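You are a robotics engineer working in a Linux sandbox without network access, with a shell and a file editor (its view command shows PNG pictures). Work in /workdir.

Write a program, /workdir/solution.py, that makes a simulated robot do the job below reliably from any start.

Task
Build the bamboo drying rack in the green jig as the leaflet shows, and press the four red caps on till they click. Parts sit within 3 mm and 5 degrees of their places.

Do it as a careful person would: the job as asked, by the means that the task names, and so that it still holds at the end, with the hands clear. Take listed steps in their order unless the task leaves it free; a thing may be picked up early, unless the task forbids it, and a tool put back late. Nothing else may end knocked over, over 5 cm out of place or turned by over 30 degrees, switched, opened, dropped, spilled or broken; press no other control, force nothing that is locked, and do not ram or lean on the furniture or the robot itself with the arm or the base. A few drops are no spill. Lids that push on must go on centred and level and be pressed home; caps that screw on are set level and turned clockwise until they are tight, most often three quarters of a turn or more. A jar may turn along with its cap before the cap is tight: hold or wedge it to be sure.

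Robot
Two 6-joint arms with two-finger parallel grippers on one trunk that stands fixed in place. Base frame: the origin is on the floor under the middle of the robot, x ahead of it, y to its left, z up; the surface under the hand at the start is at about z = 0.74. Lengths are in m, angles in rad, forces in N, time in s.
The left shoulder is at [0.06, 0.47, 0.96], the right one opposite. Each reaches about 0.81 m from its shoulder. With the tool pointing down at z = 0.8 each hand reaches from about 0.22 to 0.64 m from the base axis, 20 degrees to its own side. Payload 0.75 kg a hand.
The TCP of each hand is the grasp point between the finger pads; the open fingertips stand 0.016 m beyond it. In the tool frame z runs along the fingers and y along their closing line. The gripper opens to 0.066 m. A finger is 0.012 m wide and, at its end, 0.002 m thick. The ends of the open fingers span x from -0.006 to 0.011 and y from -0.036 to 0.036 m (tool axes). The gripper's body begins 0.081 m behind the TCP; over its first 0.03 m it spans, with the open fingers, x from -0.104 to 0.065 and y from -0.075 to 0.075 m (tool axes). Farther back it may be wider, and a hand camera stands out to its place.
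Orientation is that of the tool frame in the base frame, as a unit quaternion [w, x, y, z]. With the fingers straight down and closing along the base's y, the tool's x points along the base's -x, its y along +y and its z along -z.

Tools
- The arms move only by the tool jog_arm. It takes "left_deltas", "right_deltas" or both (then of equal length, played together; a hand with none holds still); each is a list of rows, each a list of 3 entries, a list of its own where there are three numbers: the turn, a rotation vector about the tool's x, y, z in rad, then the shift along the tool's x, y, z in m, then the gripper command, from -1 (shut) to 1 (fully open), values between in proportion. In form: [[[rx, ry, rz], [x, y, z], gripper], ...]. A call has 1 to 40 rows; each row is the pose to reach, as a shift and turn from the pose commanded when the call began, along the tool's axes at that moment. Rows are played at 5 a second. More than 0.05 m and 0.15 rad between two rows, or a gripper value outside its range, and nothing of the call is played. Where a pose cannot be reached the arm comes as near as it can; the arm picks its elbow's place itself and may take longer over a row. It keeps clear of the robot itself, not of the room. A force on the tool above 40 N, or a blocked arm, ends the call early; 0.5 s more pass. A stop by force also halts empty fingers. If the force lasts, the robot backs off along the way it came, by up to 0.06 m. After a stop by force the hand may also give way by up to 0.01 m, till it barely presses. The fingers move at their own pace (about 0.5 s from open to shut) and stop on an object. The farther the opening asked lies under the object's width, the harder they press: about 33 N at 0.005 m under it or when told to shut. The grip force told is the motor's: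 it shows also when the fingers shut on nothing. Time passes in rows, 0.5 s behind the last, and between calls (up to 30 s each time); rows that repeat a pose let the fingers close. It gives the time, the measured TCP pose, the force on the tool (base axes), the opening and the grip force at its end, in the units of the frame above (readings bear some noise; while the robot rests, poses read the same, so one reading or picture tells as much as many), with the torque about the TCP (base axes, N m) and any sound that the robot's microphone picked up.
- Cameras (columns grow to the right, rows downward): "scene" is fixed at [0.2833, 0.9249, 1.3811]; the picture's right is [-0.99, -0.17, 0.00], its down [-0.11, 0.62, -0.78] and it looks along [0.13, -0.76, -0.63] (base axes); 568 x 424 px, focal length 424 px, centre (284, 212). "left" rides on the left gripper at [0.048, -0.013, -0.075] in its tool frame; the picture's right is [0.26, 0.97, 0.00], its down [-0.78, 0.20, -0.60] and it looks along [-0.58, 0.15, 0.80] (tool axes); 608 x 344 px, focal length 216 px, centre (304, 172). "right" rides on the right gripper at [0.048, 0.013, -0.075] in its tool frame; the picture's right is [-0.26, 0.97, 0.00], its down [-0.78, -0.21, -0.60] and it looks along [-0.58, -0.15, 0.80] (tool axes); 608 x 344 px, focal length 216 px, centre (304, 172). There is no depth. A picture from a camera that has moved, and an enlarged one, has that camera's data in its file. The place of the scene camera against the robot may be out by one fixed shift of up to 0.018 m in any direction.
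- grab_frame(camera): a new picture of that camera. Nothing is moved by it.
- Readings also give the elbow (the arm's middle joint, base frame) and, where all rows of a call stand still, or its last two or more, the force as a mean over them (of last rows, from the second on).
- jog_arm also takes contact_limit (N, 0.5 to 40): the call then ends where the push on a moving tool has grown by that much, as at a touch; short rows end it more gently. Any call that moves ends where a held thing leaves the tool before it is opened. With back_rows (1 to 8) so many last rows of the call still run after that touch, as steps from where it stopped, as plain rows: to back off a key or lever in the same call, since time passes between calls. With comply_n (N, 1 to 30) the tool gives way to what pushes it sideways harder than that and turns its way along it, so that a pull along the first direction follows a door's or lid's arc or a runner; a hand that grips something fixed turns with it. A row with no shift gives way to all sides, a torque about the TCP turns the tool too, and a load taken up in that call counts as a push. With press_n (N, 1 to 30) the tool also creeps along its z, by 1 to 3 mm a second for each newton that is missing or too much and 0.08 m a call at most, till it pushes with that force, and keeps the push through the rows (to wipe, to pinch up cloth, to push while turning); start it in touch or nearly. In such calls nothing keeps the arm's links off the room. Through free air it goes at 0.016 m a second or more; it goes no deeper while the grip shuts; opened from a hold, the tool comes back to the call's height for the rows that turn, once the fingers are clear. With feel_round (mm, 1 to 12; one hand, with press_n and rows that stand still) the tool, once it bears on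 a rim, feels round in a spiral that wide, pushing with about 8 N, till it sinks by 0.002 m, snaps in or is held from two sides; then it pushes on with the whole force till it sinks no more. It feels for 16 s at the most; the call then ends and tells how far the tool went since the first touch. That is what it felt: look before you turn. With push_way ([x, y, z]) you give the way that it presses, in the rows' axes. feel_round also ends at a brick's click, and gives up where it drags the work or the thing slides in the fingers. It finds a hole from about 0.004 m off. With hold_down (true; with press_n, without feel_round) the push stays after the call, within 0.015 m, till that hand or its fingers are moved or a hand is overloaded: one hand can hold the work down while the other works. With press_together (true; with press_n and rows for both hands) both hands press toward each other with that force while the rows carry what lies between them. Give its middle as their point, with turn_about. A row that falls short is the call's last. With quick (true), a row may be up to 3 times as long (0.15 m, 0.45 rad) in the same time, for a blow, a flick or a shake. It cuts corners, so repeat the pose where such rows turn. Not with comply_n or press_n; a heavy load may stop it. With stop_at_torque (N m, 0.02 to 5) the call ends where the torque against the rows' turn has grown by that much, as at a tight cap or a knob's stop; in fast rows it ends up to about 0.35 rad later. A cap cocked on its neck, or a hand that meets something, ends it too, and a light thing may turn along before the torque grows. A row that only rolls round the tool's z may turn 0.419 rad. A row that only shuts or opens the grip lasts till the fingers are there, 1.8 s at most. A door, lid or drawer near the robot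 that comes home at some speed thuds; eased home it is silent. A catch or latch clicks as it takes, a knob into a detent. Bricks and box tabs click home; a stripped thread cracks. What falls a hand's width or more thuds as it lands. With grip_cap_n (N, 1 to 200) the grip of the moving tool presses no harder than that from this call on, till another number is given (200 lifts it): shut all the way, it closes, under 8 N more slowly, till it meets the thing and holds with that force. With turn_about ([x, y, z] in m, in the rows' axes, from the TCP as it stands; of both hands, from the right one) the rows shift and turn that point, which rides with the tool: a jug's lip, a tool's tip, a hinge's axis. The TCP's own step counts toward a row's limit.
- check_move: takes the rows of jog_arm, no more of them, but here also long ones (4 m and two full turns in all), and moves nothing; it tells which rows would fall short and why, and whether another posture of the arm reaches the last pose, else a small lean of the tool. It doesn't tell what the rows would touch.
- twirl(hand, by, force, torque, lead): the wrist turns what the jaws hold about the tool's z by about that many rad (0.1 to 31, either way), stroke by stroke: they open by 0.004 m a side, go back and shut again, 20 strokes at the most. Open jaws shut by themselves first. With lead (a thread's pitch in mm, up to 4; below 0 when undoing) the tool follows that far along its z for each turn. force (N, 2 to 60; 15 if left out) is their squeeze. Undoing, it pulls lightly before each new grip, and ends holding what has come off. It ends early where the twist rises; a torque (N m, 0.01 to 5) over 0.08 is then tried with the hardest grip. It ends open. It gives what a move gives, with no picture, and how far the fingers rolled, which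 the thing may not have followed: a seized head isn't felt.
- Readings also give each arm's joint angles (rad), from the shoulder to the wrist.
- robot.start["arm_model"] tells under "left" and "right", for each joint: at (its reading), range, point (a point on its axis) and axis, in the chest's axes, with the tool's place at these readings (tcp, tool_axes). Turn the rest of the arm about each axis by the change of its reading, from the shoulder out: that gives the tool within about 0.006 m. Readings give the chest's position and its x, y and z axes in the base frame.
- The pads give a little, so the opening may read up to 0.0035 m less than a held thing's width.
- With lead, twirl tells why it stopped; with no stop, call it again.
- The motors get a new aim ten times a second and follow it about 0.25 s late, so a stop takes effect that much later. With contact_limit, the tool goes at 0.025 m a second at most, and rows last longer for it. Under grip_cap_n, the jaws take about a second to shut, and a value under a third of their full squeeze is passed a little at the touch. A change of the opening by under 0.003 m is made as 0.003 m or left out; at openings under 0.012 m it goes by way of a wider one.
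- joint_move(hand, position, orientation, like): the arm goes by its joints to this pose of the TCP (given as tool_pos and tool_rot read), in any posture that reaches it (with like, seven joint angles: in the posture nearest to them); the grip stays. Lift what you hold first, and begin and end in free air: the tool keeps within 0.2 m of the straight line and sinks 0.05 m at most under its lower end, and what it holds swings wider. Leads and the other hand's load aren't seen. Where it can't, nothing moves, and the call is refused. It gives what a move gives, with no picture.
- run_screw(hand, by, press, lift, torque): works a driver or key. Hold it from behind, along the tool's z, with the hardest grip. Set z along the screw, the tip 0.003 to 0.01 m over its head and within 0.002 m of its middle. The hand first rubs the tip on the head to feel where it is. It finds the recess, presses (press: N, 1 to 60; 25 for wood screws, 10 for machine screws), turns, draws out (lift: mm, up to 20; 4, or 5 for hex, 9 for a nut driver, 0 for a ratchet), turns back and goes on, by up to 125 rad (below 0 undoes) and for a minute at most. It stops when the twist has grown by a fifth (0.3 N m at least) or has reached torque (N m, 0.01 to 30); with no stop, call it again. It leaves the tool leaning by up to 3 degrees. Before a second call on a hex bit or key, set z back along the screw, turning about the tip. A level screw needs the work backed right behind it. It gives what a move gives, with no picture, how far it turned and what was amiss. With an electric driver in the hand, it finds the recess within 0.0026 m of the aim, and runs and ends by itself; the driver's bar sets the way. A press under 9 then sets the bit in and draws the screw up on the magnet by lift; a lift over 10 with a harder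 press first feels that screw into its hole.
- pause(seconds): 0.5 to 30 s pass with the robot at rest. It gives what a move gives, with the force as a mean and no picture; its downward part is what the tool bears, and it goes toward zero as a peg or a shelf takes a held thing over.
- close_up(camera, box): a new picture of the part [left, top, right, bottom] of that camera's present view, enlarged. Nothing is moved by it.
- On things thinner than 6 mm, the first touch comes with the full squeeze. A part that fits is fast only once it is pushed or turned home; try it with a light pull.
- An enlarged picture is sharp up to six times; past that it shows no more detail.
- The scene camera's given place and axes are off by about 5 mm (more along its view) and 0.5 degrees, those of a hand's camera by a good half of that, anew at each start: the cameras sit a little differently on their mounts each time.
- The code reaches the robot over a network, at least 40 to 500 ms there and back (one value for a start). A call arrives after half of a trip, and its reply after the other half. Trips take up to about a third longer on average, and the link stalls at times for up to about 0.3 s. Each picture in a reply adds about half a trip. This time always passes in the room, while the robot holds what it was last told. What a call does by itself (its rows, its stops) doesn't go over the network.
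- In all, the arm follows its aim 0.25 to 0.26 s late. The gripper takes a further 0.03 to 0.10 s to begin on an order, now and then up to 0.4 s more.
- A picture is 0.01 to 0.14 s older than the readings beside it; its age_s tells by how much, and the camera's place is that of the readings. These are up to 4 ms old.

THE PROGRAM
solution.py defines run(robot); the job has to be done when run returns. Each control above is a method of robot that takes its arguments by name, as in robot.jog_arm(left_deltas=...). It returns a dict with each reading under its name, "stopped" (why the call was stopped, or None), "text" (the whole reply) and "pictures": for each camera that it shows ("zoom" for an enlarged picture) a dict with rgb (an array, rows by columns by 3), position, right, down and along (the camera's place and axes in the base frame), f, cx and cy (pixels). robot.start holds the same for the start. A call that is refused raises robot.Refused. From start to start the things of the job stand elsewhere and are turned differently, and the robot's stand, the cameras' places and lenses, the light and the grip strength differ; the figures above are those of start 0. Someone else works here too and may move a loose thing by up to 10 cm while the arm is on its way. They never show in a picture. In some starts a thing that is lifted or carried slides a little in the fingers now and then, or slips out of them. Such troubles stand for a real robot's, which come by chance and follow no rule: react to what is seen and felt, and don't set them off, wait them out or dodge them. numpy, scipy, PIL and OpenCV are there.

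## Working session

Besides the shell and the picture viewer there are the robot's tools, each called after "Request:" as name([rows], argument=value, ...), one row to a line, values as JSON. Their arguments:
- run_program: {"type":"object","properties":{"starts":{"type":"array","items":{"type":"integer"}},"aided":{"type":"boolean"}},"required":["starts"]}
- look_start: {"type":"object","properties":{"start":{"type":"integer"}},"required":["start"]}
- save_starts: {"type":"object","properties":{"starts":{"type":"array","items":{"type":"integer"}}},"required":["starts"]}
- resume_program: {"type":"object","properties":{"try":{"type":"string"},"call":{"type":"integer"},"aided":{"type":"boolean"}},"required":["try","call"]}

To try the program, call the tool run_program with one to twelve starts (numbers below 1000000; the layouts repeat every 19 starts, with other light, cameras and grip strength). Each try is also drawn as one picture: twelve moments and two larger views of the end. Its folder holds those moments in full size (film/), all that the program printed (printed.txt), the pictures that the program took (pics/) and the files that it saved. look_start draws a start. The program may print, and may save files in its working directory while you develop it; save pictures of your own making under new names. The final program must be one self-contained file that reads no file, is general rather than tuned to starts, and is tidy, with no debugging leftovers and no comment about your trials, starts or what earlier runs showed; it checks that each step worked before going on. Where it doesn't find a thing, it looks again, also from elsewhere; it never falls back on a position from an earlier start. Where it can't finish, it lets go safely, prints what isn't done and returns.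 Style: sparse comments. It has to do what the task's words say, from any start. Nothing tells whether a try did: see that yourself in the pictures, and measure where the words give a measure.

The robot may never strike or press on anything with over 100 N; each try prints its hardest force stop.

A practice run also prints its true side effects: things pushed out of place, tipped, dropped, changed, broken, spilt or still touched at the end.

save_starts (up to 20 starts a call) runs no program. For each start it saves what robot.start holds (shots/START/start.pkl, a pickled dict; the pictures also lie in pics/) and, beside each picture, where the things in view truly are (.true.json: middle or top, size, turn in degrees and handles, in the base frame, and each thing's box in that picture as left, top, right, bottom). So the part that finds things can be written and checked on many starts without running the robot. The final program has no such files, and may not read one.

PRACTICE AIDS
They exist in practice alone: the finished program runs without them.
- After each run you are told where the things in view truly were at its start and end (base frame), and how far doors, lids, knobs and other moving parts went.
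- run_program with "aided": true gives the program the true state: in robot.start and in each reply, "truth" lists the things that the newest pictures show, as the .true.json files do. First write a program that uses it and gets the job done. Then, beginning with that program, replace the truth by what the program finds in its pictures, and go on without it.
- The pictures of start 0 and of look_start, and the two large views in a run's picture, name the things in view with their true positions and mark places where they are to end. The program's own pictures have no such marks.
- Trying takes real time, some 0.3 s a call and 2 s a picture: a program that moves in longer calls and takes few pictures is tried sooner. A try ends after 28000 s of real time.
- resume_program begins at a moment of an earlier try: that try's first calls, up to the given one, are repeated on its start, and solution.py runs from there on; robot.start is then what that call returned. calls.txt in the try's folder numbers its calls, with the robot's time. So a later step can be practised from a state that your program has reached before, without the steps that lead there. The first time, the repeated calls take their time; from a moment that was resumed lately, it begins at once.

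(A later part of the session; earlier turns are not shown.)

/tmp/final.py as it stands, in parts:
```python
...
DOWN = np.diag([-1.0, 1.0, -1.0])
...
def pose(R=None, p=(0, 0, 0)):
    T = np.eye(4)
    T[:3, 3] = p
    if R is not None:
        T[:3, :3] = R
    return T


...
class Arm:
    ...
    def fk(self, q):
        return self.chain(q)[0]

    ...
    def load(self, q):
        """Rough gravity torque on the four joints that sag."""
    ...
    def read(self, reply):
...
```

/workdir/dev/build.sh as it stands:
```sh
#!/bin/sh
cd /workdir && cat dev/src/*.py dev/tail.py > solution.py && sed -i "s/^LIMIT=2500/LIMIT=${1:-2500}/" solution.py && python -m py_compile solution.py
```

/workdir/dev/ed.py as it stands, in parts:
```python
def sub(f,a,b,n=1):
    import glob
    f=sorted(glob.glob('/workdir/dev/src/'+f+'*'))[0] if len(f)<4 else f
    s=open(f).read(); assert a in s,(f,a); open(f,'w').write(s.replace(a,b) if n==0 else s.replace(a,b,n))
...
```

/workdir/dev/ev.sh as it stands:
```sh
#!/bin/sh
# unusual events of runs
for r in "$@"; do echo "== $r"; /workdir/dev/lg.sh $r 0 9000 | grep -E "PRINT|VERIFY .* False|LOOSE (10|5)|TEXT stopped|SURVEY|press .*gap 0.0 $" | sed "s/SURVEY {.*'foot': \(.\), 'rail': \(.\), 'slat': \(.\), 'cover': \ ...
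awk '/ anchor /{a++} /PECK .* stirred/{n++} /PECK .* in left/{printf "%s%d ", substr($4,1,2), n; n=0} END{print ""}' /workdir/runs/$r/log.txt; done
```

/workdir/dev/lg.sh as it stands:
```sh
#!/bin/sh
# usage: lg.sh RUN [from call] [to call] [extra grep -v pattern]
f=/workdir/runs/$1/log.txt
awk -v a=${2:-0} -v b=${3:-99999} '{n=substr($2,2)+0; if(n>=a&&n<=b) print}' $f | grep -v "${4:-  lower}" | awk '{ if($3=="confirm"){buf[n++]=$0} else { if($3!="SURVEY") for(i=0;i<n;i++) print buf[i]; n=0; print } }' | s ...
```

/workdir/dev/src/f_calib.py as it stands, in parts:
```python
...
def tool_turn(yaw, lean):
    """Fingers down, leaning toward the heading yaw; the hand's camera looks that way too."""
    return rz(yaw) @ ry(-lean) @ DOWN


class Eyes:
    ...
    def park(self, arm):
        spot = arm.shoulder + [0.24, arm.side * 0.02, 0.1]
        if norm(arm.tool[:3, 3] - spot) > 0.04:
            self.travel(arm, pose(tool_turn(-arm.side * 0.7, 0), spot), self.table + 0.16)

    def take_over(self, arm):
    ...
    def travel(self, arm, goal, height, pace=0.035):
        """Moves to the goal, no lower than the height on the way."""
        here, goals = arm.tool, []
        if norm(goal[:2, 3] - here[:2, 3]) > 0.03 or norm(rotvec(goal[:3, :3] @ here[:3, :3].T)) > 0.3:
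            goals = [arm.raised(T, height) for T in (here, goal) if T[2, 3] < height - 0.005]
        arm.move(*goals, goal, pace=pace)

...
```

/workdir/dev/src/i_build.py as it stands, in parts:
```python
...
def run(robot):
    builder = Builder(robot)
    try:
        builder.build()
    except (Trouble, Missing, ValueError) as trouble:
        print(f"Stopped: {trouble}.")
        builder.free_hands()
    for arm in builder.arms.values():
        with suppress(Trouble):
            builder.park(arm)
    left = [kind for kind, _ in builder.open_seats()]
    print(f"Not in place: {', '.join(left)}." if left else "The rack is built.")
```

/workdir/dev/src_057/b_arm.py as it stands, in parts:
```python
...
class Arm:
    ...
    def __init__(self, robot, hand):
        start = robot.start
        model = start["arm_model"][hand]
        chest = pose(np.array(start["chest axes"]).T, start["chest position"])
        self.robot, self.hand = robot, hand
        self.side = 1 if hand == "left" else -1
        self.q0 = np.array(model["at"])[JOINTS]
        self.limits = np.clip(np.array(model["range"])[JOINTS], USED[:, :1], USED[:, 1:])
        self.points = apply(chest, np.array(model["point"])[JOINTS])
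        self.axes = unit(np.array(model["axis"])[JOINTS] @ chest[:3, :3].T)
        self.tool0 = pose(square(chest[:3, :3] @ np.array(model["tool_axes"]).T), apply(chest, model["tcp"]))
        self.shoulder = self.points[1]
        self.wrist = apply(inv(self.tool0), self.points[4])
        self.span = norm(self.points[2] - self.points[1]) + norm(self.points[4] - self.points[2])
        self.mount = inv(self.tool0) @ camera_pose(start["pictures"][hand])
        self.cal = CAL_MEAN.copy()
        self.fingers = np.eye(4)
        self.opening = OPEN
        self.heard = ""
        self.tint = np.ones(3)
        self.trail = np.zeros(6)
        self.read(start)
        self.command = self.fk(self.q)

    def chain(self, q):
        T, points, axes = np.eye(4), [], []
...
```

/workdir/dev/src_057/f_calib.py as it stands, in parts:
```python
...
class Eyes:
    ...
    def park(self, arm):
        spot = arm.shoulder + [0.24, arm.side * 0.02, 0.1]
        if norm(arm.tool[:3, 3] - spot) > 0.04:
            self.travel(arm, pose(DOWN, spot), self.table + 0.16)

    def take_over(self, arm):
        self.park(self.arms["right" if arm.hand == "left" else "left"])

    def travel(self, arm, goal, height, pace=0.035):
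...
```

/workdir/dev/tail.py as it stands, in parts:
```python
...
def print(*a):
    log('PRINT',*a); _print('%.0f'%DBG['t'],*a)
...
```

```bash
cd /workdir; python - <<'E'
import pickle,glob,numpy as np
L=[];R=[]
for f in sorted(glob.glob('shots/*/start.pkl'))[:140]:
    s=pickle.load(open(f,'rb')); L.append(s['left_tool_pos']);R.append(s['right_tool_pos'])
L=np.array(L);R=np.array(R);print(len(L));print(L.min(0),L.max(0));print(R.min(0),R.max(0))
E
```

```text
139
[0.2641 0.0452 0.9725] [0.4776 0.3944 1.0837]
[ 0.2612 -0.7244  0.9524] [ 0.4551 -0.0084  1.0814]
```

```bash
cd /workdir; cp -r dev/src dev/src_062; python - <<'E'
exec(open('dev/ed.py').read())
sub('b_',"        self.command = self.fk(self.q)\n\n    def chain","        self.command = self.home = self.fk(self.q)\n\n    def chain")
sub('f_',"""            self.travel(arm, pose(tool_turn(-arm.side * 0.7, 0), spot), self.table + 0.16)
""","""            self.travel(arm, pose(DOWN, spot), self.table + 0.16)

    def go_home(self, arm):
        self.travel(arm, arm.home, self.table + 0.16)
""")
sub('i_',"""    for arm in builder.arms.values():
        with suppress(Trouble):
            builder.park(arm)
""","""    for retreat in (builder.park, builder.go_home):
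        for arm in builder.arms.values():
            with suppress(Trouble):
                retreat(arm)
""")
E
diff -r dev/src dev/src_062; diff dev/src/f_calib.py dev/src_057/f_calib.py; sed -n 60,140p dev/tail.py
```

```text
diff -r dev/src/b_arm.py dev/src_062/b_arm.py
42c42
<         self.command = self.home = self.fk(self.q)
---
>         self.command = self.fk(self.q)
diff -r dev/src/f_calib.py dev/src_062/f_calib.py
31,34c31
<             self.travel(arm, pose(DOWN, spot), self.table + 0.16)
< 
<     def go_home(self, arm):
<         self.travel(arm, arm.home, self.table + 0.16)
---
>             self.travel(arm, pose(tool_turn(-arm.side * 0.7, 0), spot), self.table + 0.16)
diff -r dev/src/i_build.py dev/src_062/i_build.py
597,600c597,599
<     for retreat in (builder.park, builder.go_home):
<         for arm in builder.arms.values():
<             with suppress(Trouble):
<                 retreat(arm)
---
>     for arm in builder.arms.values():
>         with suppress(Trouble):
>             builder.park(arm)
33,35d32
<     def go_home(self, arm):
<         self.travel(arm, arm.home, self.table + 0.16)
< 
_print=print
def print(*a):
    log('PRINT',*a); _print('%.0f'%DBG['t'],*a)
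class Counting:
    def __init__(s,r):
        s.r=r; s.start=r.start; s.Refused=r.Refused
        if not all(h in r.start.get('pictures',{}) for h in HANDS):
            Eyes.spot_jig=lambda self,view:(0.9,self.jig if self.jig is not None else shift(0.46,0.165,0.752))
            init=Fit.__init__
            def with_feet(self,shape,guess,views,spread,*a,**k):
                if spread is FREE_SPREAD: k['riders']=[(SHAPES[n],guess@S) for n,S in SEATS[:2]]
                init(self,shape,guess,views,spread,*a,**k)
            Fit.__init__=with_feet
            s.start=dict(r.start); s.start.update({k:v for k,v in r.pause(seconds=0.5).items() if k.startswith(HANDS)}); s.start['pictures']={}
            for h in HANDS:
                p=dict(next(iter(r.grab_frame(camera=h)['pictures'].values()))); m=s.start['arm_model'][h]
                chest=pose(np.array(s.start['chest axes']).T,s.start['chest position'])
                T=chest@pose(np.array(m['tool_axes']).T,m['tcp'])@inv(pose(quat_matrix(s.start[h+'_tool_rot']),s.start[h+'_tool_pos']))@camera_pose(p)
                p.update(position=T[:3,3],right=T[:3,0],down=T[:3,1],along=T[:3,2]); s.start['pictures'][h]=p
    def __getattr__(s,k):
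        def f(**kw):
            DBG['n']+=1
            if DBG['n']>LIMIT: raise SystemExit
            r=getattr(s.r,k)(**kw)
            if r.get('truth'):
                DBG['truth']=r['truth']; DBG.setdefault('truths',{})[DBG['n']]=[(t['name'],t['centre'],t.get('yaw'),t.get('tilt')) for t in r['truth']]
            return r
        return f
LIMIT=2500
_run=run
def run(robot):
    t0=time.process_time()
    try: _run(Counting(robot))
    except SystemExit: _print('call limit')
    except Exception: _print(traceback.format_exc()[-900:])
    _print('cpu %.0f'%(time.process_time()-t0))
    pickle.dump(dict(joints=DBG.get('joints'),cmp=DBG.get('cmp'),truths=DBG.get('truths'),paths=DBG.get('paths'),fits=DBG['fits'],views={v.n:dict(f=v.f,centre=v.centre,T=v.T,gap=getattr(v,'gap',0),hand=v.arm.hand if v.arm else None,tint=v.arm.tint if v.arm else None,lens=v.arm.lens() if v.arm else None) for v in DBG['views']}),open('dbg.pkl','wb'))
```

```bash
cd /workdir; cat dev/src/h_plan.py
```

```text
# ---------------------------------------------------------------- grips

TIPPING = 12 * DEG
LEANS = np.arange(-20, 51, 5) * DEG
GRIP_OPENINGS = (0.044, 0.038, 0.033)
BODY = np.array([(x, y, -0.081) for x in np.linspace(-0.104, 0.065, 14) for y in np.linspace(-0.075, 0.075, 13)
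                 if abs(x) < 0.045 or abs(y) < 0.04])
Carry = namedtuple("Carry", "cost arm grip end opening turns")


@lru_cache
def finger_points(opening):
    blade = [TIP + [x * (0.0055 + 0.22 * back), y * (0.003 + 0.5 * back), -back]
             for back in (0, 0.006, 0.013, 0.021, 0.03, 0.04, 0.055) for x in (-1, 0, 1) for y in (0, 1)]
    knuckle = [(a + 2 * b) / 3 for a in FINGER_HULLS[1] for b in FINGER_HULLS[1]]
    finger = np.vstack([blade, knuckle]) + [0, opening / 2, 0]
    return np.vstack([finger, finger * [1, -1, 1]])


def grip_at(x, floor, yaw, lean, back):
    """The tool pose that has its pads, that far behind their tips, at x and the tips' lowest edge at the floor."""
    R = tool_turn(yaw, lean)
    z = floor + back * np.cos(lean) + 0.005 * abs(np.sin(lean))
    return pose(R, np.array([x, 0, z]) - R @ (TIP - [0, 0, back]))


@lru_cache
def grips(kind, style="flat"):
    """Tool poses in the frame by which the part is gripped, and their costs."""
    round_about, outward = np.arange(24) * np.pi / 12, LEANS[LEANS > -0.01]
    if kind == "cap" and style == "tipped":
        found = [(grip_at(0, 0.004 * (k % 2 == 0), k * np.pi / 2, lean, 0.004), 2 * (k % 2 == 0)) for k in range(4)
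                 for lean in np.arange(-35, 51, 5) * DEG]
    elif kind == "cap":
        found = [(grip_at(0, 0.005, yaw, lean, 0.006), (lean / 0.4) ** 2) for yaw in round_about for lean in outward]
    elif style == "dowel":
        found = [(grip_at(x, 0.024, yaw, lean, 0.01), (lean / 0.5) ** 2 + 2 * np.cos(yaw) ** 2)
                 for x in (-DOWEL_X, DOWEL_X) for yaw in round_about for lean in outward]
    else:
        floor, best = (0.001 if kind in THIN else 0.003), (0.021 if kind in ("rail", "cover") else 0)
        found = [(grip_at(x, floor, yaw, lean, 0.004), (lean / 0.45) ** 2 + ((abs(x) - best) / 0.028) ** 2
                  + 1.5 * (kind == "cover" and x * np.cos(yaw) >= 0))
                 for x in np.arange(-2, 3) * 0.021 for yaw in (0, np.pi) for lean in LEANS]
    return tuple(np.array(column) for column in zip(*found))


def variants(kind, T):
    count = 24 if kind == "cap" else 2
    return np.array([T @ pose(rz(2 * np.pi * i / count)) for i in range(count)])


def as_gripped(part):
    """The pose by which to set the fingers: a strip that lies rolled is taken across its corners."""
    roll = roll_of(part.T)
    if quarters(part.T):
        return shift(z=part.shape.height / 2 - 0.004) @ rolled(part.T, part.shape, -roll)
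    if abs(roll) < 4 * DEG or part.kind not in THIN:
        return rolled(part.T, part.shape, -roll)
    if abs(roll) < 12 * DEG:
        return part.T
    kept = np.sign(roll) * np.clip(abs(roll) - 20 * DEG, 0, 20 * DEG)
    lowest = HALF_WIDTH * abs(np.sin(roll)) + part.shape.height / 2 * (np.cos(roll) - np.cos(kept))
    return shift(z=0.022 * abs(np.sin(kept)) - lowest) @ rolled(part.T, part.shape, kept - roll)


def toppling(part, turns):
    """How a tipped part is held on its stop so that, let go, it topples by none or one quarter turn toward upright."""
    sides = np.array([part.shape.bounds[1, 1], part.shape.height / 2])
    high, wide = sides if quarters(part.T) % 2 else sides[::-1]
    angle = np.arctan(wide / high) + 12 * DEG
    if part.kind == "cap":
        angle = (62 if quarters(part.T) == 2 else 51) * DEG
    angle *= turns
    return pose(rx(-angle), (0, -0.007 * turns, high * np.cos(angle) + wide * abs(np.sin(angle)))) @ shift(z=-0.004)


class Planner(Bench):
    """Chooses arm and grip for a part, and a stop on the way where one hand cannot do it alone."""

    def __init__(self, robot):
        super().__init__(robot)
        self.failed = []
        self.dead_ends = []
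        self.care = 1.0

    def doubt(self, tools):
        """Extra costs for tool poses like those in which something went wrong."""
        return sum(4 * np.exp(-(norm(tools[..., :3, 3] - T[:3, 3], axis=-1) / 0.018) ** 2
                              - 6 * (1 - (tools[..., :3, 1] @ T[:3, 1]) ** 2)) for T in self.failed)

    def room(self, tool, opening, things, floor=0.016):
        """How much room the open hand has in that pose; its body is to stay that far above the table."""
        fingers, body = apply(tool, finger_points(opening)), apply(tool, BODY)
        gaps = [body[:, 2].min() - self.table - floor]
        for shape, T in nearby(things, tool, 0.33):
            gaps += [shape.distance(apply(inv(T), fingers)).min(), shape.distance(apply(inv(T), body)).min() - 0.012]
        return min(gaps)

    def opening_for(self, tool, things):
        for margin in (0.004, 0.002, 0):
            for opening in GRIP_OPENINGS:
                if self.room(tool, opening, things) > margin:
                    return opening
        return None

    def reachable(self, arm, tool):
        return all(arm.posture(shift(z=z) @ tool, self.care) is not None for z in (0, self.clear_height - tool[2, 3]))

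    def carry(self, part, start, ends, end_costs=0.0, style="flat", extra=0.0, later=False, turns=0):
        """The best way for one hand to bring the part from the start to one of the ends, or None.

        Later means: when the rack stands."""
        G, costs = grips(part.kind, style)
        H = toppling(part, turns) @ G if style == "tipped" else G
        above = (H[:, 2, :3] @ BODY.T).min(1) + H[:, 2, 3] > 0.015
        costs = np.where(above, costs, np.inf)
        arms, things = list(self.arms.values()), self.things(part)
        if later:
            things = self.things(part, *(other for other in self.parts if other.kind != "cap"))
            things += [(SHAPES[kind], self.jig @ seat) for kind, seat in SEATS if kind != "cap"]
        table = np.array([costs + extra + arm.effort(start @ G) + arm.effort(ends[:, None] @ H) for arm in arms])
        table += np.reshape(end_costs, (-1, 1)) + self.doubt(start @ G) + self.doubt(ends[:, None] @ H)
        rolls = [pose(rx(a)) for a in ((-TIPPING, TIPPING) if (part.kind, style) == ("foot", "flat") else (0,))]
        for _ in range(150):
            a, e, g = np.unravel_index(table.argmin(), table.shape)
            if not np.isfinite(table[a, e, g]):
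                break
            opening = self.opening_for(start @ G[g], things) if self.reachable(arms[a], start @ G[g]) else None
            if opening is None:
                table[a, :, g] = np.inf
            elif (self.room(ends[e] @ H[g], 0.03, things) < -0.001
                  or not all(self.reachable(arms[a], ends[e] @ roll @ H[g]) for roll in rolls)):
                table[a, e, g] = np.inf
            else:
                return Carry(table[a, e, g], arms[a], G[g], ends[e], opening, turns)
        return None

    def onward_costs(self, kind, stops, ends, end_costs=0.0):
        """What it costs to bring a part from each of the stops on to the best of the ends."""
        G, costs = grips(kind)
        return np.min([(costs + (arm.effort(ends[:, None] @ G) + np.reshape(end_costs, (-1, 1))).min(0)
                        + arm.effort(stops[:, None] @ G)).min(1) for arm in self.arms.values()], axis=0)

    def footprint(self, part, margin):
        length, width = part.shape.bounds[1, :2] + margin
        return np.array([(x, y, 0) for x in np.linspace(-length, length, int(length / 0.005) + 2)
                         for y in np.linspace(-width, width, int(width / 0.006) + 2)])

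    def vacant(self, part, T, margin):
        P = np.vstack([apply(T, self.footprint(part, margin)) + [0, 0, z] for z in (0.004, part.shape.height - 0.004)])
        return all(shape.distance(apply(inv(S), P)).min() > 0.002 for shape, S in nearby(self.things(part), T))

    def rests(self, part):
        """Known places where the part can be laid down."""
        stops = []
        if part.kind == "foot":
            on_plate = [pose(rz(yaw), (x, y, 0)) for x in (-0.05, 0, 0.05) for y in np.arange(-3, 4) * 0.025
                        for yaw in np.arange(24) * np.pi / 12]
            outline = self.footprint(part, 0)
            stops = [self.jig @ T for T in on_plate if (np.abs(apply(T, outline)[:, :2]) < [0.125, 0.15]).all()]
        if part.kind in THIN:
            on_teeth = [self.jig @ shift(0, k * NOTCH_PITCH, 0.034) for k in (-1.5, -0.5, 0.5, 1.5)]
            stops = [T for S in on_teeth * (part.kind == "slat") + self.bearers[part.kind]
                     for T in variants(part.kind, pose(rz(heading(S)), S[:3, 3]))]
        return [T for T in stops if self.vacant(part, T, 0.007)]

    def bare_spots(self, part, around):
        """Places on the bare table near a point, after a fresh look."""
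        chart = Chart(around - 0.25, (0.5, 0.5), self.table, 0.004)
        for dx in (-0.07, 0.07):
            chart.add(self.look_down(around[0] + dx, around[1], 0.14))
        bare = cv2.blur(chart.evidence(TABLE, FOOT), (2, 2)) > 0
        margin = np.array([0.012, 0.022]) if part.kind != "cap" else 0.028 if quarters(part.T) else 0.012
        outline, stops = self.footprint(part, margin), []
        turns = [0] if part.kind == "cap" else np.arange(12) * np.pi / 6
        step = 0.01 if part.kind == "cap" else 0.025
        near, far = max(around[0] - 0.15, self.jig[0, 3] - 0.05), min(around[0] + 0.15, self.jig[0, 3] + 0.2)
        for x in np.arange(near, far, step):
            for y in np.arange(-0.15, 0.15, step) + around[1]:
                for turn in turns:
                    T = pose(rz(turn), (x, y, self.table))
                    cells = (apply(T, outline)[:, :2] - chart.corner) / chart.cell + 0.5
                    i, j = np.clip(cells, 0, len(bare) - 1).astype(int).T
                    if bare[i, j].mean() > 0.97 and self.vacant(part, T, margin):
                        stops.append(T)
        return stops

    def relay(self, part, stops, target, extra, twice=False):
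        """The best way to one of the stops from which the part can be taken to the target, or to a second stop."""
        for S in self.dead_ends:
            stops = [T for T in stops
                     if norm((T - S)[:2, 3]) > 0.015 or part.kind != "cap" and abs(T[:3, 0] @ S[:3, 1]) > 0.17]
        if not stops:
            return None
        kind, stops, ends = part.kind, np.array(stops), variants(part.kind, target)
        onward = self.onward_costs(kind, stops, ends)
        if twice:
            onward = self.onward_costs(kind, stops, stops, onward)
            onward += 30 * norm(stops[:, :2, 3] - target[:2, 3], axis=1)
        style, turns = "tipped" if quarters(part.T) else "flat", 0 if twice else np.sign(quarters(part.T))
        order = np.argsort(onward + 1e-3 * norm(stops[:, :3, 3] - part.middle, axis=1))[:150 if kind == "cap" else 1200]
        stops, onward = stops[order], onward[order]
        if kind == "cap":
            stops, onward = np.concatenate([variants("cap", T) for T in stops]), np.repeat(onward, 24)
        for _ in range(10):
            way = self.carry(part, as_gripped(part), stops, onward, style, extra, turns=turns)
            if way is None and (kind, style) == ("foot", "flat"):
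                way = self.carry(part, as_gripped(part), stops, onward, "dowel")
            if way is None and quarters(part.T) == 2:
                part.T = part.T @ pose(rz(np.pi / 5))
            elif way is None or twice or self.carry(part, way.end, ends, later=kind == "cap"):
                return way
            else:
                onward[norm(stops[:, :3, 3] - way.end[:3, 3], axis=1) < 0.005] = np.inf
        return None

    def detour(self, part, target, extra):
        """The way to a stop, for a part that no hand can take straight to the target."""
        stops = self.rests(part)
        way = self.relay(part, stops, target, extra)
        places = np.array([self.jig[0, 3], self.jig[1, 3] / 2 - 0.1]), part.middle[:2]
        for around in places[::-1 if part.kind in ("rail", "cover") else 1]:
            if way is None:
                stops += self.bare_spots(part, around)
                way = self.relay(part, stops, target, extra)
        for self.care, twice in ((1.0, True), (0.2, False), (0.2, True)):
            way = way or self.relay(part, stops, target, extra, twice)
        self.care = 1.0
        return way

    def way_out(self, part):
        """For a strip that lies hemmed in: a shallow grip set off to one side, which draws it there as it shuts."""
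        T, shape, things, ways = as_gripped(part), part.shape, self.things(part), []
        if part.kind in ("foot", "cap") or quarters(part.T) or self.carry(part, T, T[None]):
            return None
        along = np.minimum([0.021, 0.063, 0.105, 0.128], shape.length / 2 - 0.012)
        G = [grip_at(x, shape.height - 0.007, yaw, lean, 0.004)
             for x in np.r_[along, -along] for yaw in (0, np.pi) for lean in LEANS[::2]]
        for opening, gap, side in product((0.06, 0.046), (0.004, 0.002), (-1, 1)):
            step = shift(y=side * (opening / 2 - HALF_WIDTH - gap))
            end = T @ step
            if not self.vacant(part, end, 0) or not self.carry(part, end, end[None]):
                continue
            for arm, grip in product(self.arms.values(), G):
                cost = arm.effort(end @ grip) + self.doubt(end @ grip) + 10 * abs(grip[0, 3]) + 2 * (1 + grip[2, 2])
                room = self.room(end @ grip, opening, things) if np.isfinite(cost) else 0
                if room > 0 and self.reachable(arm, end @ grip):
                    ways.append(Carry(cost - 1000 * min(room, gap), arm, step @ grip, end, opening, 0))
        return min(ways, key=lambda way: way.cost, default=None)

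    def way_in(self, part):
        """For a cap at the very edge of reach: a flat grip by the fingertips, by which to draw it nearer."""
        if part.kind != "cap" or quarters(part.T) or self.carry(part, part.T, part.T[None]):
            return None
        for back, lean, arm in product(np.arange(5, -9, -1.5) * MM, np.arange(44, 59, 2) * DEG, self.arms.values()):
            x, y, _ = part.middle - arm.shoulder
            start, grip = pose(rz(np.arctan2(y, x)), part.T[:3, 3]), grip_at(0, 0.009, 0, lean, back)
            end = start @ pose(ry(8 * DEG), (-0.04, 0, 0.002))
            if all(arm.posture(T @ grip, 0) is not None and self.room(T @ grip, 0.033, self.things(part), 0.008) > 0
                   for T in (start, end)):
                part.T = start
                return Carry(0, arm, grip, end, 0.033, 0)
        return None

    def direct(self, part, target, extra=0.0):
        if abs(roll_of(part.T)) > 12 * DEG:
            return None
        return self.carry(part, as_gripped(part), variants(part.kind, target), extra=extra)

    def grip_costs(self, part):
        """Extra costs for fingers that would come down on clutter beside a cap, or hold a rolled strip off centre."""
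        if part.kind in THIN and abs(roll_of(part.T)) > 12 * DEG and not quarters(part.T):
            return ((grips(part.kind)[0] @ [*TIP, 1])[:, 0] / 0.02) ** 2
        if part.kind != "cap" or quarters(part.T):
            return 0.0
        tools = part.T @ grips("cap")[0]
        tips = TIP + [(x, s * y, 0) for x in (-0.005, 0.005) for y in (0.017, 0.023, 0.029) for s in (-1, 1)]
        P = np.array([apply(tool, tips) for tool in tools])
        P[..., 2] = part.T[2, 3]
        bare = [view.likeness(view.colours(view.project(P)))[..., [TABLE, FOOT]].sum(-1) for view in self.views]
        return 5 * (1 - np.max(bare, axis=0).mean(1))
```

```bash
cd /workdir; sh dev/build.sh
```

```text
(no output)
```

Request:
run_program(starts=[2010,2018,3000,3001,3002,3003,3004,3005], aided=true)

```text
start 2010: the program ran to its end; ended at 1590 s after 1173 calls; force stops 0; side effects: none; picture: runs/063_start2010/film.png
truly, at the start (base frame, m): dowelled foot middle [0.603, 0.366, 0.767], turned 162.0 degrees; notched rail middle [0.441, 0.52, 0.748], turned 6.0 degrees; green cover strip middle [0.436, 0.641, 0.756], turned -3.0 degrees; dowelled foot middle [0.607, 0.035, 0.767], turned -5.0 degrees; notched rail middle [0.458, 0.588, 0.748], turned 1.0 degrees; green cover strip middle [0.44, 0.727, 0.75], turned 0.0 degrees; bamboo slat middle [0.398, 0.113, 0.756], turned -5.0 degrees; bamboo slat middle [0.415, 0.051, 0.756], turned 0.0 degrees; bamboo slat middle [0.413, 0.003, 0.756], turned 2.0 degrees; bamboo slat middle [0.408, -0.065, 0.756], turned 2.0 degrees; bamboo slat middle [0.379, -0.125, 0.756], turned -6.0 degrees; dowel cap middle [0.557, 0.132, 0.749], turned 35.0 degrees; dowel cap middle [0.513, -0.167, 0.749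], turned 14.0 degrees; dowel cap middle [0.707, 0.145, 0.749], turned 84.0 degrees; dowel cap middle [0.546, 0.054, 0.749], turned -53.0 degrees; rack leaflet middle [0.772, 0.408, 0.873], turned -89.0 degrees
truly, at the end (base frame, m): dowelled foot middle [0.41, 0.192, 0.779], turned 90.0 degrees; notched rail middle [0.485, 0.314, 0.778], turned -90.0 degrees; green cover strip middle [0.484, 0.314, 0.79], turned -90.0 degrees; dowelled foot middle [0.41, 0.436, 0.779], turned -90.0 degrees; notched rail middle [0.335, 0.314, 0.778], turned -90.0 degrees; green cover strip middle [0.334, 0.314, 0.79], turned -90.0 degrees; bamboo slat middle [0.41, 0.397, 0.782], turned 0.0 degrees; bamboo slat middle [0.41, 0.356, 0.782], turned 0.0 degrees; bamboo slat middle [0.41, 0.314, 0.782], turned 0.0 degrees; bamboo slat middle [0.41, 0.272, 0.782], turned 0.0 degrees; bamboo slat middle [0.41, 0.23, 0.782], turned 0.0 degrees; dowel cap middle [0.485, 0.436, 0.803], turned 72.0 degrees; dowel cap middle [0.335, 0.192, 0.803], turned 113.0 degrees; dowel cap middle [0.485, 0.192, 0.803], turned 108.0 degrees; dowel cap middle [0.335, 0.436, 0.803], turned 32.0 degrees; rack leaflet middle [0.772, 0.408, 0.873], turned -89.0 degrees
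truly, parts that move: noodle cracker box right front ear turns from 90 (shut) to 0 (open) degrees: -0 at the start, -0 to -0 on the way, -0 at the end; noodle cracker box front wall turns from 90 (shut) to 0 (open) degrees: -0 at the start, -0 to -0 on the way, -0 at the end
1113 Trouble: a cover has been moved.
1590 The rack is built.
cpu 150

start 2018: the program ran to its end; ended at 1527 s after 1074 calls; force stops 0; side effects: none; picture: runs/063_start2018/film.png
truly, at the start (base frame, m): dowelled foot middle [0.622, 0.372, 0.767], turned -3.0 degrees; notched rail middle [0.477, 0.518, 0.748], turned 7.0 degrees; green cover strip middle [0.469, 0.644, 0.756], turned 0.0 degrees; dowelled foot middle [0.602, 0.133, 0.767], turned 6.0 degrees; notched rail middle [0.447, 0.585, 0.748], turned -1.0 degrees; green cover strip middle [0.435, 0.693, 0.756], turned 0.0 degrees; bamboo slat middle [0.397, 0.1, 0.756], turned -1.0 degrees; bamboo slat middle [0.38, 0.057, 0.756], turned 0.0 degrees; bamboo slat middle [0.421, 0.005, 0.756], turned -5.0 degrees; bamboo slat middle [0.387, -0.063, 0.756], turned -2.0 degrees; bamboo slat middle [0.397, -0.124, 0.756], turned 2.0 degrees; dowel cap middle [0.533, 0.082, 0.749], turned -139.0 degrees; dowel cap middle [0.583, -0.139, 0.749], turned -25.0 degrees; dowel cap middle [0.561, 0.295, 0.749], turned -66.0 degrees; dowel cap middle [0.602, -0.017, 0.749], turned 176.0 degrees; red cracker pack middle [0.36, -0.225, 0.75], turned -2.0 degrees
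truly, at the end (base frame, m): dowelled foot middle [0.409, 0.193, 0.779], turned 90.0 degrees; notched rail middle [0.485, 0.315, 0.778], turned -90.0 degrees; green cover strip middle [0.484, 0.315, 0.79], turned -90.0 degrees; dowelled foot middle [0.409, 0.437, 0.779], turned -90.0 degrees; notched rail middle [0.335, 0.315, 0.778], turned -90.0 degrees; green cover strip middle [0.334, 0.315, 0.79], turned 90.0 degrees; bamboo slat middle [0.41, 0.399, 0.782], turned 0.0 degrees; bamboo slat middle [0.41, 0.357, 0.782], turned 0.0 degrees; bamboo slat middle [0.41, 0.315, 0.782], turned 0.0 degrees; bamboo slat middle [0.411, 0.274, 0.782], turned 0.0 degrees; bamboo slat middle [0.41, 0.232, 0.782], turned 0.0 degrees; dowel cap middle [0.334, 0.437, 0.803], turned -140.0 degrees; dowel cap middle [0.334, 0.193, 0.803], turned 34.0 degrees; dowel cap middle [0.484, 0.438, 0.803], turned -44.0 degrees; dowel cap middle [0.484, 0.193, 0.803], turned -75.0 degrees; red cracker pack middle [0.36, -0.225, 0.75], turned -2.0 degrees
truly, parts that move: noodle cracker box right front ear turns from 90 (shut) to 0 (open) degrees: -0 at the start, -0 to -0 on the way, -0 at the end
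1064 Trouble: the left arm stopped.
1527 The rack is built.
cpu 137

start 3000: the program ran to its end; ended at 1734 s after 1084 calls; force stops 0; side effects: none; picture: runs/063_start3000/film.png
truly, at the start (base frame, m): dowelled foot middle [0.618, 0.421, 0.767], turned -4.0 degrees; notched rail middle [0.439, 0.5, 0.748], turned -2.0 degrees; green cover strip middle [0.436, 0.643, 0.756], turned 1.0 degrees; dowelled foot middle [0.626, 0.146, 0.767], turned 1.0 degrees; notched rail middle [0.461, 0.576, 0.748], turned -6.0 degrees; green cover strip middle [0.468, 0.703, 0.756], turned 0.0 degrees; bamboo slat middle [0.405, 0.116, 0.756], turned 8.0 degrees; bamboo slat middle [0.414, 0.053, 0.756], turned -6.0 degrees; bamboo slat middle [0.463, -0.003, 0.756], turned 2.0 degrees; bamboo slat middle [0.397, -0.061, 0.756], turned -4.0 degrees; bamboo slat middle [0.385, -0.12, 0.756], turned -1.0 degrees; dowel cap middle [0.535, -0.161, 0.749], turned 58.0 degrees; dowel cap middle [0.596, -0.185, 0.749], turned 82.0 degrees; dowel cap middle [0.596, -0.032, 0.749], turned -26.0 degrees; dowel cap middle [0.554, 0.166, 0.749], turned 157.0 degrees; red cracker pack middle [0.36, -0.225, 0.75], turned -2.0 degrees
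truly, at the end (base frame, m): dowelled foot middle [0.409, 0.192, 0.779], turned 90.0 degrees; notched rail middle [0.484, 0.314, 0.778], turned -90.0 degrees; green cover strip middle [0.484, 0.314, 0.79], turned -90.0 degrees; dowelled foot middle [0.409, 0.437, 0.779], turned -90.0 degrees; notched rail middle [0.335, 0.314, 0.778], turned -90.0 degrees; green cover strip middle [0.334, 0.314, 0.79], turned -90.0 degrees; bamboo slat middle [0.409, 0.398, 0.782], turned 0.0 degrees; bamboo slat middle [0.409, 0.357, 0.782], turned 0.0 degrees; bamboo slat middle [0.41, 0.315, 0.782], turned 0.0 degrees; bamboo slat middle [0.409, 0.272, 0.782], turned 0.0 degrees; bamboo slat middle [0.41, 0.231, 0.782], turned 0.0 degrees; dowel cap middle [0.484, 0.192, 0.803], turned 91.0 degrees; dowel cap middle [0.334, 0.192, 0.803], turned 84.0 degrees; dowel cap middle [0.334, 0.437, 0.803], turned 53.0 degrees; dowel cap middle [0.484, 0.437, 0.803], turned -162.0 degrees; red cracker pack middle [0.36, -0.225, 0.75], turned -2.0 degrees
truly, parts that move: noodle cracker box right front ear turns from 90 (shut) to 0 (open) degrees: -0 at the start, -0 to -0 on the way, -0 at the end
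881 Trouble: the right arm stopped.
1734 The rack is built.
cpu 153

start 3001: the program ran to its end; ended at 2215 s after 1664 calls; force stops 0; side effects: none; picture: runs/063_start3001/film.png
truly, at the start (base frame, m): dowelled foot middle [0.679, 0.225, 0.767], turned -9.0 degrees; notched rail middle [0.456, 0.362, 0.748], turned -5.0 degrees; green cover strip middle [0.483, 0.47, 0.756], turned -4.0 degrees; dowelled foot middle [0.609, -0.056, 0.767], turned -4.0 degrees; notched rail middle [0.48, 0.417, 0.748], turned -1.0 degrees; green cover strip middle [0.511, 0.584, 0.744], turned -6.0 degrees; bamboo slat middle [0.439, -0.039, 0.756], turned -6.0 degrees; bamboo slat middle [0.441, -0.092, 0.756], turned 2.0 degrees; bamboo slat middle [0.449, -0.15, 0.756], turned 2.0 degrees; bamboo slat middle [0.479, -0.203, 0.756], turned 0.0 degrees; bamboo slat middle [0.469, -0.267, 0.756], turned 1.0 degrees; dowel cap middle [0.653, 0.089, 0.749], turned 77.0 degrees; dowel cap middle [0.63, -0.321, 0.749], turned -67.0 degrees; dowel cap middle [0.639, -0.372, 0.749], turned -104.0 degrees; dowel cap middle [0.716, -0.19, 0.749], turned -35.0 degrees; red cracker pack middle [0.41, -0.375, 0.75], turned -2.0 degrees
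truly, at the end (base frame, m): dowelled foot middle [0.459, 0.287, 0.779], turned 90.0 degrees; notched rail middle [0.385, 0.164, 0.778], turned -90.0 degrees; green cover strip middle [0.534, 0.165, 0.79], turned -90.0 degrees; dowelled foot middle [0.46, 0.043, 0.779], turned 90.0 degrees; notched rail middle [0.535, 0.165, 0.778], turned -89.0 degrees; green cover strip middle [0.384, 0.164, 0.79], turned -90.0 degrees; bamboo slat middle [0.46, 0.248, 0.782], turned 0.0 degrees; bamboo slat middle [0.46, 0.207, 0.782], turned 0.0 degrees; bamboo slat middle [0.46, 0.165, 0.782], turned 0.0 degrees; bamboo slat middle [0.461, 0.122, 0.782], turned 0.0 degrees; bamboo slat middle [0.461, 0.08, 0.782], turned 0.0 degrees; dowel cap middle [0.534, 0.286, 0.803], turned 117.0 degrees; dowel cap middle [0.385, 0.042, 0.803], turned -57.0 degrees; dowel cap middle [0.384, 0.287, 0.803], turned 70.0 degrees; red cracker pack middle [0.41, -0.375, 0.75], turned -2.0 degrees; yellow cracker pack middle [0.41, -0.465, 0.75], turned 2.0 degrees
truly, parts that move: noodle cracker box inner wall turns from 90 (shut) to 0 (open) degrees: -0 at the start, -0 to -0 on the way, -0 at the end; noodle cracker box right front ear turns from 90 (shut) to 0 (open) degrees: -0 at the start, -0 to -0 on the way, -0 at the end; noodle cracker box front wall turns from 90 (shut) to 0 (open) degrees: -0 at the start, -0 to -0 on the way, -0 at the end
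537 Trouble: a rail did not go in.
1232 Trouble: the left arm stopped.
1325 Trouble: the left arm stopped.
2215 The rack is built.
cpu 184

start 3002: the program ran to its end; ended at 1702 s after 1190 calls; force stops 0; side effects: none; picture: runs/063_start3002/film.png
truly, at the start (base frame, m): dowelled foot middle [0.515, 0.218, 0.767], turned 1.0 degrees; notched rail middle [0.383, 0.369, 0.748], turned -5.0 degrees; green cover strip middle [0.389, 0.441, 0.744], turned 4.0 degrees; dowelled foot middle [0.513, -0.012, 0.767], turned 2.0 degrees; notched rail middle [0.581, 0.332, 0.748], turned -97.0 degrees; green cover strip middle [0.388, 0.553, 0.756], turned -5.0 degrees; bamboo slat middle [0.373, -0.027, 0.756], turned 3.0 degrees; bamboo slat middle [0.378, -0.089, 0.756], turned -2.0 degrees; bamboo slat middle [0.359, -0.16, 0.756], turned 3.0 degrees; bamboo slat middle [0.367, -0.209, 0.756], turned 1.0 degrees; bamboo slat middle [0.355, -0.275, 0.756], turned -5.0 degrees; dowel cap middle [0.587, 0.136, 0.749], turned 10.0 degrees; dowel cap middle [0.504, -0.227, 0.749], turned -56.0 degrees; dowel cap middle [0.589, -0.096, 0.749], turned -69.0 degrees; dowel cap middle [0.606, -0.239, 0.749], turned -107.0 degrees; red cracker pack middle [0.31, -0.375, 0.75], turned -2.0 degrees
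truly, at the end (base frame, m): dowelled foot middle [0.359, 0.042, 0.779], turned 90.0 degrees; notched rail middle [0.435, 0.164, 0.778], turned -91.0 degrees; green cover strip middle [0.435, 0.164, 0.79], turned -90.0 degrees; dowelled foot middle [0.36, 0.287, 0.779], turned -90.0 degrees; notched rail middle [0.285, 0.164, 0.778], turned -90.0 degrees; green cover strip middle [0.285, 0.164, 0.79], turned -90.0 degrees; bamboo slat middle [0.359, 0.248, 0.782], turned 0.0 degrees; bamboo slat middle [0.359, 0.207, 0.782], turned 0.0 degrees; bamboo slat middle [0.36, 0.165, 0.782], turned 0.0 degrees; bamboo slat middle [0.36, 0.123, 0.782], turned 0.0 degrees; bamboo slat middle [0.359, 0.081, 0.782], turned 0.0 degrees; dowel cap middle [0.435, 0.286, 0.803], turned 6.0 degrees; dowel cap middle [0.284, 0.042, 0.803], turned -77.0 degrees; dowel cap middle [0.285, 0.287, 0.803], turned -7.0 degrees; dowel cap middle [0.434, 0.042, 0.803], turned -80.0 degrees; red cracker pack middle [0.31, -0.375, 0.75], turned -2.0 degrees
574 Trouble: a rail has been moved.
1702 The rack is built.
cpu 148

start 3003: the program ran to its end; ended at 1944 s after 1132 calls; force stops 0; side effects: none; picture: runs/063_start3003/film.png
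truly, at the start (base frame, m): dowelled foot middle [0.644, 0.194, 0.767], turned -27.0 degrees; notched rail middle [0.428, 0.322, 0.748], turned -1.0 degrees; green cover strip middle [0.435, 0.437, 0.756], turned 0.0 degrees; dowelled foot middle [0.591, -0.06, 0.767], turned -33.0 degrees; notched rail middle [0.499, 0.378, 0.748], turned 3.0 degrees; green cover strip middle [0.538, 0.509, 0.755], turned -8.0 degrees; bamboo slat middle [0.392, -0.093, 0.756], turned 4.0 degrees; bamboo slat middle [0.405, -0.143, 0.756], turned 1.0 degrees; bamboo slat middle [0.366, -0.195, 0.756], turned -2.0 degrees; bamboo slat middle [0.401, -0.25, 0.756], turned 7.0 degrees; bamboo slat middle [0.404, -0.308, 0.756], turned -1.0 degrees; dowel cap middle [0.527, -0.182, 0.749], turned 7.0 degrees; dowel cap middle [0.583, -0.253, 0.749], turned -42.0 degrees; dowel cap middle [0.549, -0.296, 0.749], turned -141.0 degrees; dowel cap middle [0.643, -0.18, 0.749], turned -42.0 degrees; red cracker pack middle [0.36, -0.425, 0.75], turned -2.0 degrees
truly, at the end (base frame, m): dowelled foot middle [0.41, 0.237, 0.779], turned -90.0 degrees; notched rail middle [0.335, 0.114, 0.778], turned -90.0 degrees; green cover strip middle [0.485, 0.114, 0.79], turned -90.0 degrees; dowelled foot middle [0.409, -0.008, 0.779], turned -90.0 degrees; notched rail middle [0.484, 0.114, 0.778], turned -90.0 degrees; green cover strip middle [0.335, 0.114, 0.79], turned -90.0 degrees; bamboo slat middle [0.409, 0.198, 0.782], turned 0.0 degrees; bamboo slat middle [0.41, 0.156, 0.782], turned 0.0 degrees; bamboo slat middle [0.409, 0.114, 0.782], turned 0.0 degrees; bamboo slat middle [0.41, 0.072, 0.782], turned -180.0 degrees; bamboo slat middle [0.41, 0.03, 0.782], turned 0.0 degrees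; dowel cap middle [0.485, 0.237, 0.803], turned 50.0 degrees; dowel cap middle [0.484, -0.008, 0.803], turned 13.0 degrees; dowel cap middle [0.334, -0.008, 0.803], turned -77.0 degrees; dowel cap middle [0.335, 0.237, 0.803], turned -65.0 degrees; red cracker pack middle [0.36, -0.425, 0.75], turned -2.0 degrees
1512 Trouble: a cap has been moved.
1944 The rack is built.
cpu 130

start 3004: the program ran to its end; ended at 1752 s after 1114 calls; force stops 0; side effects: none; picture: runs/063_start3004/film.png
truly, at the start (base frame, m): dowelled foot middle [0.599, 0.233, 0.767], turned 171.0 degrees; notched rail middle [0.468, 0.417, 0.748], turned -5.0 degrees; green cover strip middle [0.435, 0.537, 0.756], turned 0.0 degrees; dowelled foot middle [0.682, -0.181, 0.767], turned 3.0 degrees; notched rail middle [0.409, 0.479, 0.748], turned -4.0 degrees; green cover strip middle [0.436, 0.579, 0.756], turned -1.0 degrees; bamboo slat middle [0.422, 0.023, 0.756], turned -4.0 degrees; bamboo slat middle [0.416, -0.039, 0.756], turned 1.0 degrees; bamboo slat middle [0.385, -0.092, 0.756], turned 2.0 degrees; bamboo slat middle [0.424, -0.154, 0.756], turned 6.0 degrees; bamboo slat middle [0.424, -0.212, 0.756], turned -4.0 degrees; dowel cap middle [0.62, 0.076, 0.749], turned -52.0 degrees; dowel cap middle [0.452, -0.287, 0.749], turned 157.0 degrees; dowel cap middle [0.559, -0.191, 0.749], turned -11.0 degrees; dowel cap middle [0.574, 0.101, 0.749], turned 41.0 degrees; red cracker pack middle [0.36, -0.325, 0.75], turned -2.0 degrees
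truly, at the end (base frame, m): dowelled foot middle [0.409, 0.092, 0.779], turned -90.0 degrees; notched rail middle [0.484, 0.214, 0.778], turned -90.0 degrees; green cover strip middle [0.484, 0.214, 0.79], turned -90.0 degrees; dowelled foot middle [0.409, 0.337, 0.779], turned 90.0 degrees; notched rail middle [0.334, 0.214, 0.778], turned -90.0 degrees; green cover strip middle [0.334, 0.214, 0.79], turned -90.0 degrees; bamboo slat middle [0.41, 0.298, 0.782], turned 0.0 degrees; bamboo slat middle [0.41, 0.256, 0.782], turned 0.0 degrees; bamboo slat middle [0.41, 0.214, 0.782], turned 0.0 degrees; bamboo slat middle [0.409, 0.173, 0.782], turned 0.0 degrees; bamboo slat middle [0.41, 0.131, 0.782], turned 0.0 degrees; dowel cap middle [0.334, 0.337, 0.803], turned 7.0 degrees; dowel cap middle [0.334, 0.092, 0.803], turned 150.0 degrees; dowel cap middle [0.484, 0.336, 0.803], turned 38.0 degrees; red cracker pack middle [0.36, -0.325, 0.75], turned -2.0 degrees; yellow cracker pack middle [0.36, -0.415, 0.75], turned 2.0 degrees
454 Trouble: a rail has been moved.
1752 The rack is built.
cpu 141

start 3005: the program ran to its end; ended at 1854 s after 1164 calls; force stops 0; side effects: none; picture: runs/063_start3005/film.png
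truly, at the start (base frame, m): dowelled foot middle [0.596, 0.17, 0.767], turned 180.0 degrees; notched rail middle [0.474, 0.316, 0.748], turned -7.0 degrees; green cover strip middle [0.436, 0.432, 0.756], turned 4.0 degrees; dowelled foot middle [0.61, -0.051, 0.767], turned 34.0 degrees; notched rail middle [0.405, 0.377, 0.748], turned 1.0 degrees; green cover strip middle [0.404, 0.532, 0.744], turned 0.0 degrees; bamboo slat middle [0.397, -0.097, 0.756], turned 2.0 degrees; bamboo slat middle [0.405, -0.146, 0.756], turned 0.0 degrees; bamboo slat middle [0.429, -0.201, 0.756], turned -5.0 degrees; bamboo slat middle [0.392, -0.266, 0.756], turned -1.0 degrees; bamboo slat middle [0.405, -0.308, 0.756], turned 0.0 degrees; dowel cap middle [0.533, -0.328, 0.749], turned -180.0 degrees; dowel cap middle [0.327, -0.367, 0.749], turned -70.0 degrees; dowel cap middle [0.571, -0.195, 0.749], turned 135.0 degrees; dowel cap middle [0.427, -0.351, 0.749], turned 98.0 degrees; red cracker pack middle [0.36, -0.425, 0.75], turned -2.0 degrees
truly, at the end (base frame, m): dowelled foot middle [0.41, -0.006, 0.779], turned -90.0 degrees; notched rail middle [0.484, 0.116, 0.778], turned -90.0 degrees; green cover strip middle [0.485, 0.115, 0.79], turned -90.0 degrees; dowelled foot middle [0.409, 0.238, 0.779], turned 90.0 degrees; notched rail middle [0.335, 0.116, 0.778], turned -90.0 degrees; green cover strip middle [0.335, 0.115, 0.79], turned -90.0 degrees; bamboo slat middle [0.409, 0.2, 0.782], turned 0.0 degrees; bamboo slat middle [0.41, 0.158, 0.782], turned 0.0 degrees; bamboo slat middle [0.41, 0.116, 0.782], turned 0.0 degrees; bamboo slat middle [0.408, 0.073, 0.782], turned -180.0 degrees; bamboo slat middle [0.41, 0.032, 0.782], turned 0.0 degrees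; dowel cap middle [0.485, -0.006, 0.803], turned 163.0 degrees; dowel cap middle [0.335, -0.006, 0.803], turned -68.0 degrees; dowel cap middle [0.484, 0.238, 0.803], turned 162.0 degrees; dowel cap middle [0.334, 0.238, 0.803], turned 174.0 degrees; red cracker pack middle [0.36, -0.425, 0.75], turned -2.0 degrees
1854 The rack is built.
cpu 167
```

```bash
cd /workdir; sh dev/ev.sh 063_start2010 063_start2018 063_start3000 063_start3001 063_start3002 063_start3003 063_start3004 063_start3005; ls runs/063_start3001 runs/063_start3001/film
```

```text
== 063_start2010
#81 SURVEY 22524 | #148 VERIFY foot False [4.2 5.3 5.6] yaw -0.7 | #190 VERIFY foot False [1.3 1.6 5.5] yaw -1.7 | #256 LOOSE 5 fit 344 [0.9 -3.6 -3. ] share 0.83 n 147 | #795 PRINT Trouble: a cover has been moved. | #832 SURVEY 00014 | #1173 PRINT The rack is built. | 
ra1 ra3 sl3 sl1 sl1 sl3 sl1 co8 co10 ca3 ca3 ca1 ca1 
== 063_start2018
#79 SURVEY 22524 | #623 VERIFY slat False [2.7 1.2 0.1] yaw 0.7 | #623 VERIFY slat False [2.2 1.1 0.3] yaw 0.4 | #627 VERIFY slat False [2.8 0.9 0.2] yaw 0.6 | #741 TEXT stopped in row 5 (left hand): the held thing left the tool;  | #741 PRINT Trouble: the left arm stopped. | #780 SURVEY 00014 | #1074 PRINT The rack is built. | 
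ra1 ra13 sl2 sl1 sl2 sl1 sl2 co2 co2 ca4 ca3 ca2 ca1 
== 063_start3000
#80 SURVEY 22524 | #501 VERIFY slat False [1.8 -0.4 0.3] yaw -0.2 | #505 VERIFY slat False [2. 0.5 0.3] yaw -0.1 | #557 TEXT stopped in row 6 (right hand): the held thing left the tool;  | #557 PRINT Trouble: the right arm stopped. | #596 SURVEY 00124 | #1069 VERIFY slat False [-1.2 0.1 -0.1] yaw 0.3 | #1084 PRINT The rack is built. | 
ra1 ra1 sl1 sl2 sl2 sl2 sl1 co2 co2 ca3 ca2 ca3 ca1 
== 063_start3001
#79 SURVEY 22524 | #402 PRINT Trouble: a rail did not go in. | #422 VERIFY foot False [0.2 2.8 5. ] yaw -179.6 | #448 SURVEY 12524 | #452 VERIFY foot False [-0.1 1.4 3.6] yaw -179.8 | #471 LOOSE 5 fit 436 [1.9 -3. -5.5] share 0.72 n 64 | #740 VERIFY slat False [1.1 0.4 -0. ] yaw -0.2 | #744 VERIFY slat False [1.1 0.1 0. ] yaw -0.3 | #936 TEXT stopped in row 7 (left hand): the held thing left the tool;  | #936 PRINT Trouble: the left arm stopped. | #971 SURVEY 00324 | #992 TEXT stopped in row 7 (left hand): the held thing left the tool;  | #992 PRINT Trouble: the left arm stopped. | #1027 SURVEY 00324 | #1664 PRINT The rack is built. | 
ra2 ra6 ra10 sl1 sl1 sl1 sl1 sl3 co5 co2 ca4 ca2 ca1 ca2 
== 063_start3002
#79 SURVEY 22524 | #168 VERIFY foot False [2.1 -0.3 3.7] yaw 179.9 | #172 VERIFY foot False [3.2 -0.6 3. ] yaw -180.0 | #334 VERIFY rail False [-0.3 -0.7 3.9] yaw 179.9 | #338 VERIFY rail False [0.1 -0.8 4. ] yaw 179.9 | #401 PRINT Trouble: a rail has been moved. | #436 SURVEY 01524 | #1190 PRINT The rack is built. | 
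ra3 ra2 ra1 ra1 sl2 sl1 sl1 sl1 sl1 co2 co2 ca3 ca2 ca4 ca1 
== 063_start3003
#77 SURVEY 22524 | #888 PRINT Trouble: a cap has been moved. | #922 SURVEY 00003 | #1132 PRINT The rack is built. | 
ra2 ra1 sl2 sl1 sl2 sl1 sl2 co1 co2 ca2 ca2 ca4 ca3 
== 063_start3004
#81 SURVEY 22524 | #124 VERIFY foot False [2. 4.4 -1.3] yaw -179.9 | #128 VERIFY foot False [5.5 6.5 6.1] yaw -179.8 | #189 LOOSE 5 fit 229 [-1.6 0.4 3.7] share 0.96 n 113 | #256 PRINT Trouble: a rail has been moved. | #295 SURVEY 02524 | #1114 PRINT The rack is built. | 
ra2 ra2 sl1 sl2 sl1 sl1 sl2 co2 co3 ca3 ca2 ca2 ca2 
== 063_start3005
#81 SURVEY 22524 | #122 VERIFY foot False [0. 1.3 4.4] yaw 1.5 | #127 VERIFY foot False [-0.3 2. 3. ] yaw 1.5 | #188 LOOSE 5 fit 252 [1. 2.8 -0.7] share 0.82 n 119 | #722 VERIFY slat False [2.2 0.9 0.4] yaw -0.2 | #734 VERIFY slat False [2.4 0.9 0.4] yaw -0.2 | #1137 VERIFY slat False [-1.5 0.1 0.2] yaw 180.0 | #1149 VERIFY slat False [-1.5 0.2 0.4] yaw 180.0 | #1164 PRINT The rack is built. | 
ra1 ra1 sl3 sl1 sl1 sl1 sl1 co1 co1 ca1 ca2 ca2 ca1 
runs/063_start3001:
calls.txt
dbg.pkl
film
film.png
log.txt
pics
printed.txt
solution.py

runs/063_start3001/film:
00_0s.png
01_66s.png
02_125s.png
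03_215s.png
04_337s.png
05_520s.png
06_790s.png
07_975s.png
08_1200s.png
09_1478s.png
10_1822s.png
11_2215s.png
```

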